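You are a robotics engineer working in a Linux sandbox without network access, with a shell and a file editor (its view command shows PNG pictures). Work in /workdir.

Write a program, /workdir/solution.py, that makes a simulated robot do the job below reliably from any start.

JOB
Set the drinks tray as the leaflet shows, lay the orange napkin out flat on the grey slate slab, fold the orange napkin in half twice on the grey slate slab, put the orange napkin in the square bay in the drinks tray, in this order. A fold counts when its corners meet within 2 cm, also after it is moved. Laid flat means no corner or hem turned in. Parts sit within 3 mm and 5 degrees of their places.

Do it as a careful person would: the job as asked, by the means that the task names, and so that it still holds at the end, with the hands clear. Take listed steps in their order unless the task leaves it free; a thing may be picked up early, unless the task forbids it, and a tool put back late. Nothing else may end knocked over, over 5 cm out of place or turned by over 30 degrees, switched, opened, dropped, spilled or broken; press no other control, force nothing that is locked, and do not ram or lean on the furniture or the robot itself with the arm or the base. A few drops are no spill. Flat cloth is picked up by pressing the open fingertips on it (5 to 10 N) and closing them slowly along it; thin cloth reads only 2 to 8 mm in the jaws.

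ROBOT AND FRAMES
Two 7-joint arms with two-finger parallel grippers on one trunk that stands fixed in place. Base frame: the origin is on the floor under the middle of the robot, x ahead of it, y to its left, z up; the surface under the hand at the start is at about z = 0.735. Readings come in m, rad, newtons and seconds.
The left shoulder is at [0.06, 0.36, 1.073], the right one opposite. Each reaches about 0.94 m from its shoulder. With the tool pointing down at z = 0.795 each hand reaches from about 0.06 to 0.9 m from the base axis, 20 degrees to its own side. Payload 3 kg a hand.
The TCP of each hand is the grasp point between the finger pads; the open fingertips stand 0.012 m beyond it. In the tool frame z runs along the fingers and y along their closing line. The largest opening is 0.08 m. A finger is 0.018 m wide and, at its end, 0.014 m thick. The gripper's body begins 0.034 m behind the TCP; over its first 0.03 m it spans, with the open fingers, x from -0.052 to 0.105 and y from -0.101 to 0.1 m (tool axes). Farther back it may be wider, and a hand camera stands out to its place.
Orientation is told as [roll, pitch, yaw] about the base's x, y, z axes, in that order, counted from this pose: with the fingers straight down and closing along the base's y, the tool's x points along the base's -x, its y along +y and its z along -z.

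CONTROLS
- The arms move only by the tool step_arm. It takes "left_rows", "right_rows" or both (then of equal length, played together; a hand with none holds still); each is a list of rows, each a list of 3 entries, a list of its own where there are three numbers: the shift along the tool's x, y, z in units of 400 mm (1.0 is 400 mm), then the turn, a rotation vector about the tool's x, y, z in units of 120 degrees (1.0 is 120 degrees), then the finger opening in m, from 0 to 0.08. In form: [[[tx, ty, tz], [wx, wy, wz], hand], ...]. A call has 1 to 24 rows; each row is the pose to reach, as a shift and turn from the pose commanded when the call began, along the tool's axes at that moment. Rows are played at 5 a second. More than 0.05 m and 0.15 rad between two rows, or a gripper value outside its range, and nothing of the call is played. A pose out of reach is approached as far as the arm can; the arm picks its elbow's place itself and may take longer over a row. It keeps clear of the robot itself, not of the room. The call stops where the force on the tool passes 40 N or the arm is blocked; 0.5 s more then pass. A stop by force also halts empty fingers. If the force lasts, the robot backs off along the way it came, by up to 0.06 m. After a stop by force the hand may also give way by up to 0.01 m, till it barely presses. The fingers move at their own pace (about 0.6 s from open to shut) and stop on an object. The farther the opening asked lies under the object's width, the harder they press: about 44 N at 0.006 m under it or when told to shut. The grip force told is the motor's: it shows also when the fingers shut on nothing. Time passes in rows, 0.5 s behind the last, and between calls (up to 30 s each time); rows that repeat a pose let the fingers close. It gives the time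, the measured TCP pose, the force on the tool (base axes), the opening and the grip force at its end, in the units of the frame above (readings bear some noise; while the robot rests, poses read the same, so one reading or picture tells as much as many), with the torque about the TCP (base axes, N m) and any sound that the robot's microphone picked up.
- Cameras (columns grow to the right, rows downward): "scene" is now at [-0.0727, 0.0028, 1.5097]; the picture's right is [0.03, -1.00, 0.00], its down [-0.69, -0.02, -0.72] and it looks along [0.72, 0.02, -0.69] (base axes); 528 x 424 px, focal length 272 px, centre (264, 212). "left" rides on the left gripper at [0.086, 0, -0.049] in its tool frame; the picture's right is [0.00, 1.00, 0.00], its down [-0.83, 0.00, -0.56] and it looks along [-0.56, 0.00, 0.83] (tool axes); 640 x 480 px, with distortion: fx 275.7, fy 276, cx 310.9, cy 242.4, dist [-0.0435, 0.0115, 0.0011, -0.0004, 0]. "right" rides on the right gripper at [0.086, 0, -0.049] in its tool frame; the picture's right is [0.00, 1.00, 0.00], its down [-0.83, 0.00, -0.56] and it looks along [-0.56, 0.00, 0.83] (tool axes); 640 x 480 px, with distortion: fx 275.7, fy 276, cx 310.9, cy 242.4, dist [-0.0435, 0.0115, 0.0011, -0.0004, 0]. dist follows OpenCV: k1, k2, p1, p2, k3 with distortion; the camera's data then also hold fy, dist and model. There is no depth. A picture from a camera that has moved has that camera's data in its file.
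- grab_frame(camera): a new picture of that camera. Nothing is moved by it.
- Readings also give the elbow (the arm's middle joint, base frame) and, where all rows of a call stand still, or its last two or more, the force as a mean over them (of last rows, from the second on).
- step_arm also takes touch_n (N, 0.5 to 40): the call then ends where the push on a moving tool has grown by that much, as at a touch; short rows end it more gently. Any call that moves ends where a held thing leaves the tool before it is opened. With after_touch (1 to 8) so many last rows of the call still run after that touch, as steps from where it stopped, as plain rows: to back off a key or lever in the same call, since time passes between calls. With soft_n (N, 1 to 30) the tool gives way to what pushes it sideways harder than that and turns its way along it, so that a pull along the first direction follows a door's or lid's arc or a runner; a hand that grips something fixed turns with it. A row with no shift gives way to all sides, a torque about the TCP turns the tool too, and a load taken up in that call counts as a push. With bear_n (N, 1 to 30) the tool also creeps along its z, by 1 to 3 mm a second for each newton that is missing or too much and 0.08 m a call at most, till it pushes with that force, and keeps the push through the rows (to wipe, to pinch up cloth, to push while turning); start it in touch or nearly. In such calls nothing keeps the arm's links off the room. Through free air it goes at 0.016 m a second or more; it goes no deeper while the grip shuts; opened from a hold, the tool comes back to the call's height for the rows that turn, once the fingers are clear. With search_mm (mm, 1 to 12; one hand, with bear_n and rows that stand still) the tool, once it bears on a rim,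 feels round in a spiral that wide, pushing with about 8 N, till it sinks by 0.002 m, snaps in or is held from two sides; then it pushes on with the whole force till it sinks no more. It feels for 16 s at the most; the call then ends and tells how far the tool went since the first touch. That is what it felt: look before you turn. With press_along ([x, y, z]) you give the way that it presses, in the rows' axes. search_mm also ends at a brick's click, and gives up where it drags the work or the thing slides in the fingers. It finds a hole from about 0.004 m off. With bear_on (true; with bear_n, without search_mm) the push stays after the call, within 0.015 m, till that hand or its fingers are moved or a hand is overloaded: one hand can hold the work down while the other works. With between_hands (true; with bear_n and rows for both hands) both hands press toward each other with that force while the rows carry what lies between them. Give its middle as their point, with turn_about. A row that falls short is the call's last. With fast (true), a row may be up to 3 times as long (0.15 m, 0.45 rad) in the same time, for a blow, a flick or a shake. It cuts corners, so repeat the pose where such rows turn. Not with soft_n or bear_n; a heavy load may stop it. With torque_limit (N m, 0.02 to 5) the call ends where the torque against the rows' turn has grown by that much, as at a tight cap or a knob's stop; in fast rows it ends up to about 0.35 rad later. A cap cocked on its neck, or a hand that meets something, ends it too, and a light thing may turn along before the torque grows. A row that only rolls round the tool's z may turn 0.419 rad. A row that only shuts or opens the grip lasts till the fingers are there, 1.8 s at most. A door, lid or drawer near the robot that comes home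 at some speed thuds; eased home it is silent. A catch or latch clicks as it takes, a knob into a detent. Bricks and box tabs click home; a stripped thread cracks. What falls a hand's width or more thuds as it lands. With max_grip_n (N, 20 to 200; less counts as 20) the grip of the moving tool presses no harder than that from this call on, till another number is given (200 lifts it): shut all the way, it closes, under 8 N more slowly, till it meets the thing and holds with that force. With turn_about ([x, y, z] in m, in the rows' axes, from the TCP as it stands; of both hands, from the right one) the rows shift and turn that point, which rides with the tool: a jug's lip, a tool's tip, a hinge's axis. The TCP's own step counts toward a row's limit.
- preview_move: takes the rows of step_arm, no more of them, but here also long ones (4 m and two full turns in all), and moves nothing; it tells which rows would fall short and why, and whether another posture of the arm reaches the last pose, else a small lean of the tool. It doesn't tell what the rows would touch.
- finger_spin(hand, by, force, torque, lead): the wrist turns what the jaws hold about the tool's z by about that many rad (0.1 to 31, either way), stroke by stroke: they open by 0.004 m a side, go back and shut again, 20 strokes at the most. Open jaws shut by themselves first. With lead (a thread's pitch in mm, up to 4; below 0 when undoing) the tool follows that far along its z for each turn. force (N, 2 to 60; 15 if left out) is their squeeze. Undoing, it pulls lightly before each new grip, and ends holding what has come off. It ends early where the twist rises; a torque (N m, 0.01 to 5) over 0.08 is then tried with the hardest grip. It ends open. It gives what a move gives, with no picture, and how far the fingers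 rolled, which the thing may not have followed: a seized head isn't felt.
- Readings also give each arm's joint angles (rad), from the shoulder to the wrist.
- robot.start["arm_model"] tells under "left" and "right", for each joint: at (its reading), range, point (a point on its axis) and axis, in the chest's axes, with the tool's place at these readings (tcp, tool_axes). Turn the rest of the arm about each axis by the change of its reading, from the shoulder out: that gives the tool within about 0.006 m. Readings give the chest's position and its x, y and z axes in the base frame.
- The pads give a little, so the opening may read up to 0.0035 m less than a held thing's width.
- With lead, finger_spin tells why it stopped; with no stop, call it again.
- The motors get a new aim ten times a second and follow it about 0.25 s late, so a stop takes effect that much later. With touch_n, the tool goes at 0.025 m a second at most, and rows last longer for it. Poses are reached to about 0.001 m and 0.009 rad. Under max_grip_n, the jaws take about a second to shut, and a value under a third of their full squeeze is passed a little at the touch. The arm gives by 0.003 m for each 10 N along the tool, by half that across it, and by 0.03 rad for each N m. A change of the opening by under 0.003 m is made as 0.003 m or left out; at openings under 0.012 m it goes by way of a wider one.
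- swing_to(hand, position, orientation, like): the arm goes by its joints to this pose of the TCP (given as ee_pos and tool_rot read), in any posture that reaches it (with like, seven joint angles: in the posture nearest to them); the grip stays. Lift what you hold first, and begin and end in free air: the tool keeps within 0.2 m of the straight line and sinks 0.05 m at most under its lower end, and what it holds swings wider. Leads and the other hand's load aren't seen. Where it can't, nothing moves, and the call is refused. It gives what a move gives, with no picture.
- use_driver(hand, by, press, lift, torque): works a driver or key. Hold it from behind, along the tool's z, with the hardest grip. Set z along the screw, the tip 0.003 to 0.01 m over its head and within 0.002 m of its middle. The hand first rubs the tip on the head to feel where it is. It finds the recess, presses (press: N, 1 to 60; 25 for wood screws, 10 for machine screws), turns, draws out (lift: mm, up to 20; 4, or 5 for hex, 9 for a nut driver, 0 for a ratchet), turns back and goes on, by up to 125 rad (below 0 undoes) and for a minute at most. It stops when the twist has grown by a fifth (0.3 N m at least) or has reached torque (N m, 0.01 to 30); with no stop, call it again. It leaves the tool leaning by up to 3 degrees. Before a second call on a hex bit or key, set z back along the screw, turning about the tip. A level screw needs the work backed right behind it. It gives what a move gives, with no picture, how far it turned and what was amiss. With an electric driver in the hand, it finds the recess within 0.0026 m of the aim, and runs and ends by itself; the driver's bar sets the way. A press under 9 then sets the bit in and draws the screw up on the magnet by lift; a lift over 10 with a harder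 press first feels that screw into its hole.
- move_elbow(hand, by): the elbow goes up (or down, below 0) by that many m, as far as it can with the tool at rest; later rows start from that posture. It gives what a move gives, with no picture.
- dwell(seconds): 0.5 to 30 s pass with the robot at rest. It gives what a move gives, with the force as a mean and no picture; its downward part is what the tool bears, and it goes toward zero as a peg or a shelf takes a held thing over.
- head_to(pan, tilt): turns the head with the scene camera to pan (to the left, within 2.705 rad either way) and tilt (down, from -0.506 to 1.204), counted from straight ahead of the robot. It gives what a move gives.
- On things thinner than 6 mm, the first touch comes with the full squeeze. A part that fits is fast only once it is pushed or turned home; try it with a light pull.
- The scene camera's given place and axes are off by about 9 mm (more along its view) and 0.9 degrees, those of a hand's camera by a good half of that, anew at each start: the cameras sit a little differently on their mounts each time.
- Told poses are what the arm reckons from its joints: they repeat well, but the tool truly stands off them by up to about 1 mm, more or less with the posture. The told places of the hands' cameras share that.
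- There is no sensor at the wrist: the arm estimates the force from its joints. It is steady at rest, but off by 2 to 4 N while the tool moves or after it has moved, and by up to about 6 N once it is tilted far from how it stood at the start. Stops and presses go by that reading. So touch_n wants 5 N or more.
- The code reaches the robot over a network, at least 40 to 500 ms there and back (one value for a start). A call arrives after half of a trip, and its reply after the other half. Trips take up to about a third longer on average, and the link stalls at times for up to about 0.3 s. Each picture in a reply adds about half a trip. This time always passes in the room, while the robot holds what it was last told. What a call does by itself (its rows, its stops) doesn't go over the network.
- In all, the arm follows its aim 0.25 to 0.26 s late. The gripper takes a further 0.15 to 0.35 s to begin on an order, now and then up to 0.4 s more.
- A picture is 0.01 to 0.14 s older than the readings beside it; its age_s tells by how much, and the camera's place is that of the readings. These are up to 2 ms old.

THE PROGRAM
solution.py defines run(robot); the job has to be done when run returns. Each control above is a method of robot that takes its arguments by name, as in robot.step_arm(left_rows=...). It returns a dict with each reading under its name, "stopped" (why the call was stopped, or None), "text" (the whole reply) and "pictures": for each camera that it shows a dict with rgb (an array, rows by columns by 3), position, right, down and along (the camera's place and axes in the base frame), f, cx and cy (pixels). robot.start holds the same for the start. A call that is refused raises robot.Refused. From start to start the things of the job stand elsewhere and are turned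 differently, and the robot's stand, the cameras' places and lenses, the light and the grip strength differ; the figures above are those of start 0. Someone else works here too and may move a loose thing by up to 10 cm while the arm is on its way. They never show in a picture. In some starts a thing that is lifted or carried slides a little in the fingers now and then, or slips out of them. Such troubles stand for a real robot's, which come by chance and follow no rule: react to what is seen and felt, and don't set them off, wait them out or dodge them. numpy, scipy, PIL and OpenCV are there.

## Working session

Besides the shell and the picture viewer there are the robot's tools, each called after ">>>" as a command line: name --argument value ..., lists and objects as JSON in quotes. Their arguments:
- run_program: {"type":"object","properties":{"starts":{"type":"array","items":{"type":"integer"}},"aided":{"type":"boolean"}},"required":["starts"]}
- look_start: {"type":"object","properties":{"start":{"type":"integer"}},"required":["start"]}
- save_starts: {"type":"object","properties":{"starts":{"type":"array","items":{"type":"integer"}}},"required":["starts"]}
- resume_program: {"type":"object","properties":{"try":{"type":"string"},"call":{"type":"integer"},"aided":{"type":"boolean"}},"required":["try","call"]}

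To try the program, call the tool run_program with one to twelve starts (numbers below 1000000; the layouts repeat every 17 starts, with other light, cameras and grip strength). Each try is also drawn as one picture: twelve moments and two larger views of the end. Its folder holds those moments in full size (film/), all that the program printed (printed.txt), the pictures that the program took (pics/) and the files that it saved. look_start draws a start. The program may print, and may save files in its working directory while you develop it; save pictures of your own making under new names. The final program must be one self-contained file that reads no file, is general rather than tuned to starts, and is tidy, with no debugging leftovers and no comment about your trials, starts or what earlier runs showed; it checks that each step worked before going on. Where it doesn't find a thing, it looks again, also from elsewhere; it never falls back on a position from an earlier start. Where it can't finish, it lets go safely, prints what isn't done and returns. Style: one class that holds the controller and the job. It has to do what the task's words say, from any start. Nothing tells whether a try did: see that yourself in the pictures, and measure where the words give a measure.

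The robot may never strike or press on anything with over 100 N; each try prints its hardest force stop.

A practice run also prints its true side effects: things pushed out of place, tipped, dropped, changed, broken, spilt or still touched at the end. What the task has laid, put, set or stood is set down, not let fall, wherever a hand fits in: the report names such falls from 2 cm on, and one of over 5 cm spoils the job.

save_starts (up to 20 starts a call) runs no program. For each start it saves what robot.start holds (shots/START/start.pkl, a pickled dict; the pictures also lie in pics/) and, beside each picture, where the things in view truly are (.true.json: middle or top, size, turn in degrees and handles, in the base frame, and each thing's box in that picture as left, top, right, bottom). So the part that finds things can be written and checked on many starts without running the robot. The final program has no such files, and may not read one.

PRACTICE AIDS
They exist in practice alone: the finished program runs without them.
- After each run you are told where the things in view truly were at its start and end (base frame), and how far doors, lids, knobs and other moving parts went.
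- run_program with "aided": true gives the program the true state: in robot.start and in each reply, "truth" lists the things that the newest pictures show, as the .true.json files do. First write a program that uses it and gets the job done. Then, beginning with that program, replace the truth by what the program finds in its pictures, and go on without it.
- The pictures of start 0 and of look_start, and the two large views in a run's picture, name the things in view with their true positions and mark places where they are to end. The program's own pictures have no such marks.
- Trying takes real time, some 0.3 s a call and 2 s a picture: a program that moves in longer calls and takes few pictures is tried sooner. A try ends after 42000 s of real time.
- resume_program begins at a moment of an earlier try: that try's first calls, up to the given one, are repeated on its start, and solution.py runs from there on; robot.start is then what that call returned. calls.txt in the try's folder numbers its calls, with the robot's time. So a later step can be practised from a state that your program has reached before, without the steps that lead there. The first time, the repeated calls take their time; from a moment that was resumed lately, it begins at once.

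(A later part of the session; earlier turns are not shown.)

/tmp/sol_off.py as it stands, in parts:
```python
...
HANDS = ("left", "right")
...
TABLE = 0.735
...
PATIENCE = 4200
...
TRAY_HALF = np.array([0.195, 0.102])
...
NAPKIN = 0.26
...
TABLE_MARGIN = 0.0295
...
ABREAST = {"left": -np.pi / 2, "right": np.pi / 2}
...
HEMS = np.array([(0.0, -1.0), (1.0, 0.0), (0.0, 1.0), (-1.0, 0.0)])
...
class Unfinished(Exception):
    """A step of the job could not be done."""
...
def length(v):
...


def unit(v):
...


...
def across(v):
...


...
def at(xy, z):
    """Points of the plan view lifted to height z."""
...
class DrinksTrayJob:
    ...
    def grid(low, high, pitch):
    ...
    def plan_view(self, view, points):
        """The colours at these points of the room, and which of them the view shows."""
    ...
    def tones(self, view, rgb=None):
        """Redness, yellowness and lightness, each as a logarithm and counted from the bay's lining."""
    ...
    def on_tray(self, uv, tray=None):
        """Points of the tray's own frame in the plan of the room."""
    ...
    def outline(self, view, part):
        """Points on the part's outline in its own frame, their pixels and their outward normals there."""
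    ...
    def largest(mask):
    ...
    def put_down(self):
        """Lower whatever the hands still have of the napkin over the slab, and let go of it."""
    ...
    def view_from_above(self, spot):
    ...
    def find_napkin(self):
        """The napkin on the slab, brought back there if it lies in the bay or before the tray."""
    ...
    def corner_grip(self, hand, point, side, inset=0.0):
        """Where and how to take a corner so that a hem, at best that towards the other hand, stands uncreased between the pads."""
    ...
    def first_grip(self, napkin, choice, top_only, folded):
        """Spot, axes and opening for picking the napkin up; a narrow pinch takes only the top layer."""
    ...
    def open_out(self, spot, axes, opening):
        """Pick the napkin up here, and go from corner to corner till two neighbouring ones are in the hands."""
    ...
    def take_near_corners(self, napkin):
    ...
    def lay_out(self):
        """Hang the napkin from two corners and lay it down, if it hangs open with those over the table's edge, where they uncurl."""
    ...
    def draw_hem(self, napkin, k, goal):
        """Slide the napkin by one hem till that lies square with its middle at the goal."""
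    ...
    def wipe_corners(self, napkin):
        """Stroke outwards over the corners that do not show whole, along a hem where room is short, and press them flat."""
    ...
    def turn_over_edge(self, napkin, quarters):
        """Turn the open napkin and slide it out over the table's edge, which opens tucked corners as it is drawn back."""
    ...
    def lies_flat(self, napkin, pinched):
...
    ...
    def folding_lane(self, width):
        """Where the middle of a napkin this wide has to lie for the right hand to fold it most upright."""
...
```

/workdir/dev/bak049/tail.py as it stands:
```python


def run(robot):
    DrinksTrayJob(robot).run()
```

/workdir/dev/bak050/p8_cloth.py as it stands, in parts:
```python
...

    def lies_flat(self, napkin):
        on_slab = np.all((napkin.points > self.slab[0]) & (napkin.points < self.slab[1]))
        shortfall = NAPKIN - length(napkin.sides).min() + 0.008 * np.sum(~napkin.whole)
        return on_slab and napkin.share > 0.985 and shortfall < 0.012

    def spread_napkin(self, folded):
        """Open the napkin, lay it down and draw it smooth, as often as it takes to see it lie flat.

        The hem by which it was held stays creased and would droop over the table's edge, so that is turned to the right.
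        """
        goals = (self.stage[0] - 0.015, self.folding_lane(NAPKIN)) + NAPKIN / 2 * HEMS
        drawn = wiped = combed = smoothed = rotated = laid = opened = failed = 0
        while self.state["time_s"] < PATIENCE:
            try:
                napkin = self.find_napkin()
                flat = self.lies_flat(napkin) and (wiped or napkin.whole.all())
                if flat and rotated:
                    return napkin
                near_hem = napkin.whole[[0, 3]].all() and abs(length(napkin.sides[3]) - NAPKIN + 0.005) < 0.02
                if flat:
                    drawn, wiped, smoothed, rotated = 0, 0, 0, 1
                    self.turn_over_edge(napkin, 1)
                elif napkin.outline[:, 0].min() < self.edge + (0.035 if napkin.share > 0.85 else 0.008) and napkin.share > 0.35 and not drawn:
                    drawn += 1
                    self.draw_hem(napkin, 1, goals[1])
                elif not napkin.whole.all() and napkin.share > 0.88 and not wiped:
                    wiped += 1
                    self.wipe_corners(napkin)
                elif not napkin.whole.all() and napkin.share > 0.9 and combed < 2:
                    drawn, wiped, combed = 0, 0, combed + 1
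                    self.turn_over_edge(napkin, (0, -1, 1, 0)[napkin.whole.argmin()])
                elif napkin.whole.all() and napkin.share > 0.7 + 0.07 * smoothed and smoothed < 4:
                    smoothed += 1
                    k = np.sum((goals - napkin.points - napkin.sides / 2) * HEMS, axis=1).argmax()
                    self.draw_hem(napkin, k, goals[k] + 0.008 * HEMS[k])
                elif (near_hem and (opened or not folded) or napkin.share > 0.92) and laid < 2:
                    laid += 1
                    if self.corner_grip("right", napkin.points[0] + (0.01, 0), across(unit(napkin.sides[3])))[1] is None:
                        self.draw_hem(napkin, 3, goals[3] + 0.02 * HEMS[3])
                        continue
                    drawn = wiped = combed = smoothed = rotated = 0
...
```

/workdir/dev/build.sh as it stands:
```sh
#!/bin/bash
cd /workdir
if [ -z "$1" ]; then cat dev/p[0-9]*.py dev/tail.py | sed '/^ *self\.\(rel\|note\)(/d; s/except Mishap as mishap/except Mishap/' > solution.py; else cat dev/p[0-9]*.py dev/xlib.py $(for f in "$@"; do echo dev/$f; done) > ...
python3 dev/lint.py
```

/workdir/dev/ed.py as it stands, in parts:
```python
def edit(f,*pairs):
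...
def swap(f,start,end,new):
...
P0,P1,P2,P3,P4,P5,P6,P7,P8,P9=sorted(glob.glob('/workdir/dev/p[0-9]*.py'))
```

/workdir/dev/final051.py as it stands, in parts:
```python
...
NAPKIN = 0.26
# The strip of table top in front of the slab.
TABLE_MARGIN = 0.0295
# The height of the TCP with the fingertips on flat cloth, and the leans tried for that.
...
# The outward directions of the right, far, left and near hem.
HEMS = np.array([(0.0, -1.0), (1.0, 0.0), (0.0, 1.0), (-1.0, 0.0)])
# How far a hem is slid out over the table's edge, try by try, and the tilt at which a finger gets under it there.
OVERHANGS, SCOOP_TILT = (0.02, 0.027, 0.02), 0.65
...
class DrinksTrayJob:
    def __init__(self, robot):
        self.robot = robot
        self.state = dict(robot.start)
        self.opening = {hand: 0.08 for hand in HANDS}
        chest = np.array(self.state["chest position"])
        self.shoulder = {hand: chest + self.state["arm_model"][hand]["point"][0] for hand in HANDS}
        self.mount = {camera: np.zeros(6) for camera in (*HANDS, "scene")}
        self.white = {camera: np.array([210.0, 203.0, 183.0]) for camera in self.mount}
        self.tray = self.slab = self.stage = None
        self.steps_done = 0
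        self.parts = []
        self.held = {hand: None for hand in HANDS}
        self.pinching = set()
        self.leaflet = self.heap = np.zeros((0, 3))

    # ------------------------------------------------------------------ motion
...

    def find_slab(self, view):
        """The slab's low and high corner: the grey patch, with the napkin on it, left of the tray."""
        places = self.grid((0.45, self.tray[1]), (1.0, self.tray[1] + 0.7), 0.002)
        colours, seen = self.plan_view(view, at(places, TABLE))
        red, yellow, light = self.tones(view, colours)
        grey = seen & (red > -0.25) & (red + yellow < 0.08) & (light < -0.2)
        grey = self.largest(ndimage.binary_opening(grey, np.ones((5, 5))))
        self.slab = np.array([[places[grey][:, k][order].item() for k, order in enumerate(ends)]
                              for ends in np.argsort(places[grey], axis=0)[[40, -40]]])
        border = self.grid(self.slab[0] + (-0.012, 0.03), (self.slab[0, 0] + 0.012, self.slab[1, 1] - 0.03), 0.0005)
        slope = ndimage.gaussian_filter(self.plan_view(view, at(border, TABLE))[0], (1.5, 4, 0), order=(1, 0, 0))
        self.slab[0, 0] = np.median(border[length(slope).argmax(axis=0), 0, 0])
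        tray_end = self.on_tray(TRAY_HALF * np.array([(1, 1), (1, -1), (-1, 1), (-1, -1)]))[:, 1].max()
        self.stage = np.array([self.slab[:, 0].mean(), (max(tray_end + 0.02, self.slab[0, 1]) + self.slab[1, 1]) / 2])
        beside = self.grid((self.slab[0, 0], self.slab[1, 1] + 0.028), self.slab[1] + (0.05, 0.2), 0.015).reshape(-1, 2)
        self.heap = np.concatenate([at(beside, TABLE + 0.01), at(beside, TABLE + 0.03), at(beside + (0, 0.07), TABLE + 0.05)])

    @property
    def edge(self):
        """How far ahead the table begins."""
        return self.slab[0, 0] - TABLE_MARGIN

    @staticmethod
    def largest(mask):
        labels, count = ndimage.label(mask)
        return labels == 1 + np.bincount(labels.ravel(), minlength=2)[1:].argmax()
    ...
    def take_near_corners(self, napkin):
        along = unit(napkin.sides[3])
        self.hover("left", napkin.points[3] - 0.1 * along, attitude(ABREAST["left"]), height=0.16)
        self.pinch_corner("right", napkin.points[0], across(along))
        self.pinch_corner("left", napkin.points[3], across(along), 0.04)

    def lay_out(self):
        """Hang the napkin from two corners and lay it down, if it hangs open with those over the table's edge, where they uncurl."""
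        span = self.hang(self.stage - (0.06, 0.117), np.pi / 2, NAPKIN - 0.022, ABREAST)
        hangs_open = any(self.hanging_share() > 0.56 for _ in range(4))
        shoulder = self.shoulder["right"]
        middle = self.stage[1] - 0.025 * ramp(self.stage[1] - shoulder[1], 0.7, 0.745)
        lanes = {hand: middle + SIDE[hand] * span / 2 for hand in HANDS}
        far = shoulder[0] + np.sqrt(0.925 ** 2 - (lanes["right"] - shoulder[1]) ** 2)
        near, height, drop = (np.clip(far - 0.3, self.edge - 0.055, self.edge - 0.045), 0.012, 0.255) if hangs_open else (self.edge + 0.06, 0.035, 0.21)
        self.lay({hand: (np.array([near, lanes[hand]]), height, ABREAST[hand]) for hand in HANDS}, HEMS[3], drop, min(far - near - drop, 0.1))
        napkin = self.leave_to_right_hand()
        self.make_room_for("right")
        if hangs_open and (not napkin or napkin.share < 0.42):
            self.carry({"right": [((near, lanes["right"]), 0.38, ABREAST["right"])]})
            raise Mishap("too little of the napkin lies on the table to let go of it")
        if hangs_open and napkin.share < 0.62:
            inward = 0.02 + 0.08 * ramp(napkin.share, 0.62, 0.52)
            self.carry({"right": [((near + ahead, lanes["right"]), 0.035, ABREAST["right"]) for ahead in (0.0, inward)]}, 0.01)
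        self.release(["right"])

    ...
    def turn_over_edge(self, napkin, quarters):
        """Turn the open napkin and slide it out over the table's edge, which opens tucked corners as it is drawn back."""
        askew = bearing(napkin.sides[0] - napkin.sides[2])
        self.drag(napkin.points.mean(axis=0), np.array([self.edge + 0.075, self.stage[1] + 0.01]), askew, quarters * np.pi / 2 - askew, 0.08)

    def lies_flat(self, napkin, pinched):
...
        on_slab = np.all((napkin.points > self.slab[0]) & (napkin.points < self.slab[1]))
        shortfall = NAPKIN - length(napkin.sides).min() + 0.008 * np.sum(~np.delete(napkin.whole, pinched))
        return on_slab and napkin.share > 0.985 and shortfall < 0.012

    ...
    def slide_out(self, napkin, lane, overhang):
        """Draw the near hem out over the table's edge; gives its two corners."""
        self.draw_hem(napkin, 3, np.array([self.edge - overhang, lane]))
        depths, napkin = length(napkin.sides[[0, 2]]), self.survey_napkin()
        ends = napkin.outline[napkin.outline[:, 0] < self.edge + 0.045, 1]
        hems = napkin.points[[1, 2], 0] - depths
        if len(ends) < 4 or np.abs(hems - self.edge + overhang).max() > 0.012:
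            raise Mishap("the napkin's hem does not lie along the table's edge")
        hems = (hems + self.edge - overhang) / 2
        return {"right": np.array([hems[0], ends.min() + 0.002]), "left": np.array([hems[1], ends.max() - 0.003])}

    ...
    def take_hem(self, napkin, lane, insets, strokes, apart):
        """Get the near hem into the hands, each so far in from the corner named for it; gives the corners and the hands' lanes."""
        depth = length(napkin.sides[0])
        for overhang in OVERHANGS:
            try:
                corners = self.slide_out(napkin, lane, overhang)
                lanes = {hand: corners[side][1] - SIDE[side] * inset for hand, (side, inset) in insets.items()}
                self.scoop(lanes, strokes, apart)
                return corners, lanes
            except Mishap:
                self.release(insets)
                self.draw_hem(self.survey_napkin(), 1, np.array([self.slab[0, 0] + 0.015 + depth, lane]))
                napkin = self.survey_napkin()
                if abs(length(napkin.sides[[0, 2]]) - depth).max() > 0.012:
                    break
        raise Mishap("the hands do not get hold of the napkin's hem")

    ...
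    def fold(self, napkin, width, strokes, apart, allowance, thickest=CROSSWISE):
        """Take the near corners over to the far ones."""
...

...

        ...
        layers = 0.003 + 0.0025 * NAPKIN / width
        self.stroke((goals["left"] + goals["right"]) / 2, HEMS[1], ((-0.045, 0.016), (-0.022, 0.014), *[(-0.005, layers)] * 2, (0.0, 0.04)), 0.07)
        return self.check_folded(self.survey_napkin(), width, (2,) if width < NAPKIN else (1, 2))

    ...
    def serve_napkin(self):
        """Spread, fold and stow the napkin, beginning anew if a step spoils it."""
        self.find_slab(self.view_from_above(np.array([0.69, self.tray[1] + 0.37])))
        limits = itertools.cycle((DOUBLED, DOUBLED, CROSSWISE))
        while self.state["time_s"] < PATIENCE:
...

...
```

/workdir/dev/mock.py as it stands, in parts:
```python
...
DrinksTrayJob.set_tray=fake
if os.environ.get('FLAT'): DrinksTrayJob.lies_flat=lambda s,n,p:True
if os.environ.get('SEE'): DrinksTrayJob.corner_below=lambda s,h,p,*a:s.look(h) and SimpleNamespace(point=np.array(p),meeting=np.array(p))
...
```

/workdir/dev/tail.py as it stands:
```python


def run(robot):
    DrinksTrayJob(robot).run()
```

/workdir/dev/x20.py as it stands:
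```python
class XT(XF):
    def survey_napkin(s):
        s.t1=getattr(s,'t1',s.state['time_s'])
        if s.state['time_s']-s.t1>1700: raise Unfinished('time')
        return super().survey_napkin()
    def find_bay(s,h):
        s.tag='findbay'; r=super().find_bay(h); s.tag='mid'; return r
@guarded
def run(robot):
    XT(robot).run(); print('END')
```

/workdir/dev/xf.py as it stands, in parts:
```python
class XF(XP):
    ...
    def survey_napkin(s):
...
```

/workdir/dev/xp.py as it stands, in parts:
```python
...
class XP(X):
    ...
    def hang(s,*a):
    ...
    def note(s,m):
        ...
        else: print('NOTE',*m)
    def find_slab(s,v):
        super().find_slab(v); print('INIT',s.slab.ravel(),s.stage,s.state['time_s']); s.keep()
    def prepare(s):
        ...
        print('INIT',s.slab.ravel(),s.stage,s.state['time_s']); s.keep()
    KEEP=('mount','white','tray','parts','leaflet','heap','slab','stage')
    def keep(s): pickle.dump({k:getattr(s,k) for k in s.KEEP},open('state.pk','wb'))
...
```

```bash
cd /workdir; cat > /tmp/e052.py <<'EOF'
exec(open('/workdir/dev/ed.py').read())
edit(P0,("# The strip of table top in front of the slab.\nTABLE_MARGIN = 0.0295","# The slab's depth, and that of the strip of table top in front of it.\nSLAB_DEPTH, TABLE_MARGIN = 0.36, 0.0295"),
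 ("HEMS = np.array([(0.0, -1.0), (1.0, 0.0), (0.0, 1.0), (-1.0, 0.0)])","HEMS = np.array([(0.0, -1.0), (1.0, 0.0), (0.0, 1.0), (-1.0, 0.0)])\nRIGHT, FAR, LEFT, NEAR = range(4)"))
edit(P1,("self.tray = self.slab = self.stage = None","self.tray = self.slab = self.lanes = self.stage = None"),
 ("        self.pinching = set()\n","        self.pinching = set()\n        self.creased_hem = NEAR\n"))
swap(P7,"    def find_slab(self, view):","    @property",'''    def see_slab(self, view):
        """The slab's low and high corner: the grey patch, with the napkin on it, left of the tray."""
        places = self.grid((0.45, self.tray[1]), (1.0, self.tray[1] + 0.7), 0.002)
        colours, seen = self.plan_view(view, at(places, TABLE))
        red, yellow, light = self.tones(view, colours)
        grey = seen & (red > -0.25) & (red + yellow < 0.08) & (light < -0.2)
        grey = places[self.largest(ndimage.binary_opening(grey, np.ones((5, 5))))]
        low, high = np.sort(grey, axis=0)[[40, -40]] if len(grey) > 5000 else np.zeros((2, 2))
        if np.any(high - low < NAPKIN + 0.02):
            return None
        border = self.grid(low + (-0.012, 0.03), (low[0] + 0.012, high[1] - 0.03), 0.0005)
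        slope = ndimage.gaussian_filter(self.plan_view(view, at(border, TABLE))[0], (1.5, 4, 0), order=(1, 0, 0))
        low[0] = np.median(border[length(slope).argmax(axis=0), 0, 0])
        return np.array([low, (min(high[0], low[0] + SLAB_DEPTH), high[1])])

    def find_slab(self):
        """Find the slab, the lanes on it that the tray leaves free, and what to keep clear of beside it."""
        for aside in (0.37, 0.3, 0.44):
            self.slab = self.see_slab(self.view_from_above(np.array([0.69, self.tray[1] + aside])))
            if self.slab is not None:
                break
        else:
            raise Unfinished("the slab is not found")
        tray_end = self.on_tray(TRAY_HALF * np.array([(1, 1), (1, -1), (-1, 1), (-1, -1)]))[:, 1].max()
        self.lanes = np.array([max(tray_end + 0.02, self.slab[0, 1]), self.slab[1, 1]])
        self.stage = np.array([self.slab[:, 0].mean(), self.lanes.mean()])
        beside = self.grid((self.slab[0, 0], self.slab[1, 1] + 0.028), self.slab[1] + (0.05, 0.2), 0.015).reshape(-1, 2)
        self.heap = np.concatenate([at(beside, TABLE + 0.01), at(beside, TABLE + 0.03), at(beside + (0, 0.07), TABLE + 0.05)])

''')
edit(P9,("        self.find_slab(self.view_from_above(np.array([0.69, self.tray[1] + 0.37])))\n","        self.find_slab()\n"),
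 ("self.draw_hem(napkin, 3, np.array([self.edge - overhang, lane]))","self.draw_hem(napkin, NEAR, np.array([self.edge - overhang, lane]))"),
 ("self.draw_hem(self.survey_napkin(), 1, ","self.draw_hem(self.survey_napkin(), FAR, "),
 ("/ 2, HEMS[1], ((-0.045","/ 2, HEMS[FAR], ((-0.045"))
edit(P8,("for hand in HANDS}, HEMS[3], drop","for hand in HANDS}, HEMS[NEAR], drop"),
 ("along = unit(napkin.sides[3])","along = unit(napkin.sides[NEAR])"),
 ("        span = self.hang(self.stage - (0.06, 0.117), np.pi / 2, NAPKIN - 0.022, ABREAST)\n","        self.creased_hem = NEAR\n        span = self.hang(self.stage - (0.06, 0.117), np.pi / 2, NAPKIN - 0.022, ABREAST)\n"),
 ("askew, quarters * np.pi / 2 - askew, 0.08)\n","askew, quarters * np.pi / 2 - askew, 0.08)\n        self.creased_hem = (self.creased_hem + quarters) % 4\n"))
swap(P8,"    def lies_flat(self, napkin, pinched):",None,'''    def lies_flat(self, napkin):
        """Whether the napkin shows its full size on the slab; the far end of the creased hem may keep a dent."""
        on_slab = np.all((napkin.points > self.slab[0]) & (napkin.points < self.slab[1]))
        whole = np.delete(napkin.whole, 1) if self.creased_hem == RIGHT else napkin.whole
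        shortfall = NAPKIN - length(napkin.sides).min() + 0.008 * np.sum(~whole)
        return on_slab and napkin.share > 0.985 and shortfall < 0.012

    def spread_napkin(self, folded):
        """Open the napkin, lay it down and draw it smooth, as often as it takes to see it lie flat.

        The hem by which it was held stays creased and would droop over the table's edge, so that is turned to the right.
        """
        limits = self.lanes - 0.005
        goals = (self.stage[0] - 0.015, np.clip(self.folding_lane(NAPKIN), *(limits + (NAPKIN / 2, -NAPKIN / 2)))) + NAPKIN / 2 * HEMS
        drawn = wiped = combed = smoothed = rotated = laid = opened = failed = girth = 0
        self.creased_hem = NEAR
        while self.state["time_s"] < PATIENCE:
            try:
                napkin = self.find_napkin()
                flat = self.lies_flat(napkin) and (wiped or napkin.whole.all())
                rotated = rotated or self.creased_hem == RIGHT
                if flat and rotated and self.creased_hem in (RIGHT, NEAR):
                    return napkin
                sides = length(napkin.sides)
                near_hem = napkin.whole[[0, 3]].all() and abs(sides[NEAR] - NAPKIN + 0.005) < 0.02
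                # A side that drawing does not lengthen ends in a hem that is curled up.
                if smoothed > 1 and combed < 2 and sides.sum() < girth + 0.004 and napkin.whole.all():
                    napkin.whole[[sides.argmin(), sides.argmin() - 3]] = False
                girth = sides.sum()
                if flat:
                    drawn = wiped = smoothed = 0
                    self.turn_over_edge(napkin, -1 if self.creased_hem == FAR else 1)
                elif napkin.outline[:, 0].min() < self.edge + (0.035 if napkin.share > 0.85 else 0.008) and napkin.share > 0.35 and not drawn:
                    drawn += 1
                    self.draw_hem(napkin, FAR, goals[FAR])
                elif not napkin.whole.all() and napkin.share > 0.88 and not wiped:
                    wiped += 1
                    self.wipe_corners(napkin)
                elif not napkin.whole.all() and napkin.share > 0.9 and combed < 2:
                    drawn, wiped, smoothed, combed = 0, 0, 0, combed + 1
                    self.turn_over_edge(napkin, (0, -1, 1, 0)[napkin.whole.argmin()])
                elif napkin.whole.all() and napkin.share > 0.7 + 0.07 * smoothed and smoothed < 4:
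                    smoothed += 1
                    k = np.sum((goals - napkin.points - napkin.sides / 2) * HEMS, axis=1).argmax()
                    x, y = goals[k] + 0.008 * HEMS[k]
                    self.draw_hem(napkin, k, np.array([x, np.clip(y, *limits)]))
                elif (near_hem and (opened or not folded) or napkin.share > 0.92) and laid < 2:
                    laid += 1
                    if self.corner_grip("right", napkin.points[0] + (0.01, 0), across(unit(napkin.sides[NEAR])))[1] is None:
                        self.draw_hem(napkin, NEAR, goals[NEAR] + 0.02 * HEMS[NEAR])
                        continue
                    drawn = wiped = combed = smoothed = rotated = 0
                    self.take_near_corners(napkin)
                    self.lay_out()
                else:
                    drawn = wiped = combed = smoothed = rotated = laid = 0
                    grip = self.first_grip(napkin, opened * (napkin.share > 0.7) + failed // 2, failed % 2, folded and not opened)
                    opened += 1
                    self.open_out(*grip)
                    self.lay_out()
                failed = 0
            except Mishap as mishap:
                self.note(mishap)
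                failed += 1
                self.put_down()
        raise Unfinished("the napkin does not lie flat")
''')
edit('/workdir/dev/xp.py',("""    def find_slab(s,v):
        super().find_slab(v);""","""    def find_slab(s):
        super().find_slab();"""),("'slab','stage')","'slab','stage','lanes')"))
edit('/workdir/dev/mock.py',("lies_flat=lambda s,n,p:True","lies_flat=lambda s,n:True"))
EOF
python3 /tmp/e052.py && sed -i 's/1700/2600/' dev/x20.py && dev/build.sh xp.py xf.py x20.py && dev/smoke.sh 2>/dev/null | head -20 | cut -c1-200; grep INIT /tmp/mock/log.txt
```

```text
ok 85 calls 301 s
ok 983 calls 2616 s
     16 MISHAP the hands do not get hold of the napkin's hem ['f', 'fold', 'take_hem'
     50 MISHAP the napkin's hem does not lie along the table's edge ['slide_out'
INIT [0.5395 0.0967 0.898  0.4267] [0.7187 0.2617] 7.4
```

```bash
cd /workdir; ls; ls dev | head -80; cat dev/build.sh; du -sh runs; wc -l dev/p*.py dev/tail.py
```

```text
dev
lsall.py
pics
runs
shots
solution.py
start0
v
ba.pkl
bak034
bak035
bak037
bak041
bak049
bak050
bak051
base0.py
build.sh
cal.pkl
crop.py
cv.py
ed.py
final051.py
fl.py
gaps.py
ik.py
jt.py
lay.py
lc.sh
lf.sh
lg.sh
lint.py
lp.py
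lq.py
ls.py
mock.py
mont.py
off.py
old_xf_comb.py
old_xf_face.py
old_xf_scoop.py
p0_head.py
p1_motion.py
p2_camera.py
p3_trayvision.py
p4_partvision.py
p5_plan.py
p6_tray.py
p7_clothvision.py
p8_cloth.py
p9_fold.py
pv.py
queue.txt
smoke.sh
t_apex.py
t_ba.py
t_cal.py
t_chk.py
t_corner.py
t_dec.py
t_det.py
t_droop.py
t_edge.py
t_f2.py
t_free.py
t_glare.py
t_handle.py
t_hang.py
t_lane.py
t_mask.py
t_moved.py
t_off.py
t_prof.py
t_reach.py
t_room.py
t_s1.py
t_sc.py
t_sheet.py
t_skim.py
t_spot.py
t_stow.py
t_take.py
t_tip.py
t_tq.py
t_trace.py
t_un.py
t_un2.py
t_un3.py
#!/bin/bash
cd /workdir
if [ -z "$1" ]; then cat dev/p[0-9]*.py dev/tail.py | sed '/^ *self\.\(rel\|note\)(/d; s/except Mishap as mishap/except Mishap/' > solution.py; else cat dev/p[0-9]*.py dev/xlib.py $(for f in "$@"; do echo dev/$f; done) > solution.py; fi
python3 dev/lint.py
2.8G	runs
   181 dev/p0_head.py
    80 dev/p1_motion.py
    95 dev/p2_camera.py
    99 dev/p3_trayvision.py
   245 dev/p4_partvision.py
   143 dev/p5_plan.py
   410 dev/p6_tray.py
   130 dev/p7_clothvision.py
   432 dev/p8_cloth.py
   237 dev/p9_fold.py
    10 dev/pv.py
     4 dev/tail.py
  2066 total
```

```bash
cd /workdir; for f in dev/p*.py; do b=$(basename $f); if [ -f dev/bak051/$b ]; then diff dev/bak051/$b $f; fi; done | cut -c1-200 | head -300
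```

```text
93,94c93,94
< # The strip of table top in front of the slab.
< TABLE_MARGIN = 0.0295
---
> # The slab's depth, and that of the strip of table top in front of it.
> SLAB_DEPTH, TABLE_MARGIN = 0.36, 0.0295
100a101
> RIGHT, FAR, LEFT, NEAR = range(4)
10c10
<         self.tray = self.slab = self.stage = None
---
>         self.tray = self.slab = self.lanes = self.stage = None
14a15
>         self.creased_hem = NEAR
4c4
<     def find_slab(self, view):
---
>     def see_slab(self, view):
10,13c10,14
<         grey = self.largest(ndimage.binary_opening(grey, np.ones((5, 5))))
<         self.slab = np.array([[places[grey][:, k][order].item() for k, order in enumerate(ends)]
<                               for ends in np.argsort(places[grey], axis=0)[[40, -40]]])
<         border = self.grid(self.slab[0] + (-0.012, 0.03), (self.slab[0, 0] + 0.012, self.slab[1, 1] - 0.03), 0.0005)
---
>         grey = places[self.largest(ndimage.binary_opening(grey, np.ones((5, 5))))]
>         low, high = np.sort(grey, axis=0)[[40, -40]] if len(grey) > 5000 else np.zeros((2, 2))
>         if np.any(high - low < NAPKIN + 0.02):
>             return None
>         border = self.grid(low + (-0.012, 0.03), (low[0] + 0.012, high[1] - 0.03), 0.0005)
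15c16,26
<         self.slab[0, 0] = np.median(border[length(slope).argmax(axis=0), 0, 0])
---
>         low[0] = np.median(border[length(slope).argmax(axis=0), 0, 0])
>         return np.array([low, (min(high[0], low[0] + SLAB_DEPTH), high[1])])
> 
>     def find_slab(self):
>         """Find the slab, the lanes on it that the tray leaves free, and what to keep clear of beside it."""
>         for aside in (0.37, 0.3, 0.44):
>             self.slab = self.see_slab(self.view_from_above(np.array([0.69, self.tray[1] + aside])))
>             if self.slab is not None:
>                 break
>         else:
>             raise Unfinished("the slab is not found")
17c28,29
<         self.stage = np.array([self.slab[:, 0].mean(), (max(tray_end + 0.02, self.slab[0, 1]) + self.slab[1, 1]) / 2])
---
>         self.lanes = np.array([max(tray_end + 0.02, self.slab[0, 1]), self.slab[1, 1]])
>         self.stage = np.array([self.slab[:, 0].mean(), self.lanes.mean()])
302c302
<         along = unit(napkin.sides[3])
---
>         along = unit(napkin.sides[NEAR])
308a309
>         self.creased_hem = NEAR
316c317
<         self.lay({hand: (np.array([near, lanes[hand]]), height, ABREAST[hand]) for hand in HANDS}, HEMS[3], drop, min(far - near - drop, 0.1))
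---
>         self.lay({hand: (np.array([near, lanes[hand]]), height, ABREAST[hand]) for hand in HANDS}, HEMS[NEAR], drop, min(far - near - drop, 0.1))
363a365
>         self.creased_hem = (self.creased_hem + quarters) % 4
365,366c367,368
<     def lies_flat(self, napkin, pinched):
<         """Whether the napkin shows its full size on the slab; the corners by which it was pinched may keep a dent."""
---
>     def lies_flat(self, napkin):
>         """Whether the napkin shows its full size on the slab; the far end of the creased hem may keep a dent."""
368c370,371
<         shortfall = NAPKIN - length(napkin.sides).min() + 0.008 * np.sum(~np.delete(napkin.whole, pinched))
---
>         whole = np.delete(napkin.whole, 1) if self.creased_hem == RIGHT else napkin.whole
>         shortfall = NAPKIN - length(napkin.sides).min() + 0.008 * np.sum(~whole)
376,377c379,382
<         goals = (self.stage[0] - 0.015, self.folding_lane(NAPKIN)) + NAPKIN / 2 * HEMS
<         drawn = wiped = combed = smoothed = rotated = laid = opened = failed = 0
---
>         limits = self.lanes - 0.005
>         goals = (self.stage[0] - 0.015, np.clip(self.folding_lane(NAPKIN), *(limits + (NAPKIN / 2, -NAPKIN / 2)))) + NAPKIN / 2 * HEMS
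>         drawn = wiped = combed = smoothed = rotated = laid = opened = failed = girth = 0
>         self.creased_hem = NEAR
381,382c386,388
<                 flat = self.lies_flat(napkin, [1] if rotated else []) and (wiped or napkin.whole.all())
<                 if flat and rotated:
---
>                 flat = self.lies_flat(napkin) and (wiped or napkin.whole.all())
>                 rotated = rotated or self.creased_hem == RIGHT
>                 if flat and rotated and self.creased_hem in (RIGHT, NEAR):
384c390,395
<                 near_hem = napkin.whole[[0, 3]].all() and abs(length(napkin.sides[3]) - NAPKIN + 0.005) < 0.02
---
>                 sides = length(napkin.sides)
>                 near_hem = napkin.whole[[0, 3]].all() and abs(sides[NEAR] - NAPKIN + 0.005) < 0.02
>                 # A side that drawing does not lengthen ends in a hem that is curled up.
>                 if smoothed > 1 and combed < 2 and sides.sum() < girth + 0.004 and napkin.whole.all():
>                     napkin.whole[[sides.argmin(), sides.argmin() - 3]] = False
>                 girth = sides.sum()
386,387c397,398
<                     drawn, wiped, smoothed, rotated = 0, 0, 0, 1
<                     self.turn_over_edge(napkin, 1)
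---
>                     drawn = wiped = smoothed = 0
>                     self.turn_over_edge(napkin, -1 if self.creased_hem == FAR else 1)
390c401
<                     self.draw_hem(napkin, 1, goals[1])
---
>                     self.draw_hem(napkin, FAR, goals[FAR])
395c406
<                     drawn, wiped, combed = 0, 0, combed + 1
---
>                     drawn, wiped, smoothed, combed = 0, 0, 0, combed + 1
400c411,412
<                     self.draw_hem(napkin, k, goals[k] + 0.008 * HEMS[k])
---
>                     x, y = goals[k] + 0.008 * HEMS[k]
>                     self.draw_hem(napkin, k, np.array([x, np.clip(y, *limits)]))
403,404c415,416
<                     if self.corner_grip("right", napkin.points[0] + (0.01, 0), across(unit(napkin.sides[3])))[1] is None:
<                         self.draw_hem(napkin, 3, goals[3] + 0.02 * HEMS[3])
---
>                     if self.corner_grip("right", napkin.points[0] + (0.01, 0), across(unit(napkin.sides[NEAR])))[1] is None:
>                         self.draw_hem(napkin, NEAR, goals[NEAR] + 0.02 * HEMS[NEAR])
21c21
<         self.draw_hem(napkin, 3, np.array([self.edge - overhang, lane]))
---
>         self.draw_hem(napkin, NEAR, np.array([self.edge - overhang, lane]))
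86c86
<                 self.draw_hem(self.survey_napkin(), 1, np.array([self.slab[0, 0] + 0.015 + depth, lane]))
---
>                 self.draw_hem(self.survey_napkin(), FAR, np.array([self.slab[0, 0] + 0.015 + depth, lane]))
136c136
<         self.stroke((goals["left"] + goals["right"]) / 2, HEMS[1], ((-0.045, 0.016), (-0.022, 0.014), *[(-0.005, layers)] * 2, (0.0, 0.04)), 0.07)
---
>         self.stroke((goals["left"] + goals["right"]) / 2, HEMS[FAR], ((-0.045, 0.016), (-0.022, 0.014), *[(-0.005, layers)] * 2, (0.0, 0.04)), 0.07)
197c197
<         self.find_slab(self.view_from_above(np.array([0.69, self.tray[1] + 0.37])))
---
>         self.find_slab()
```

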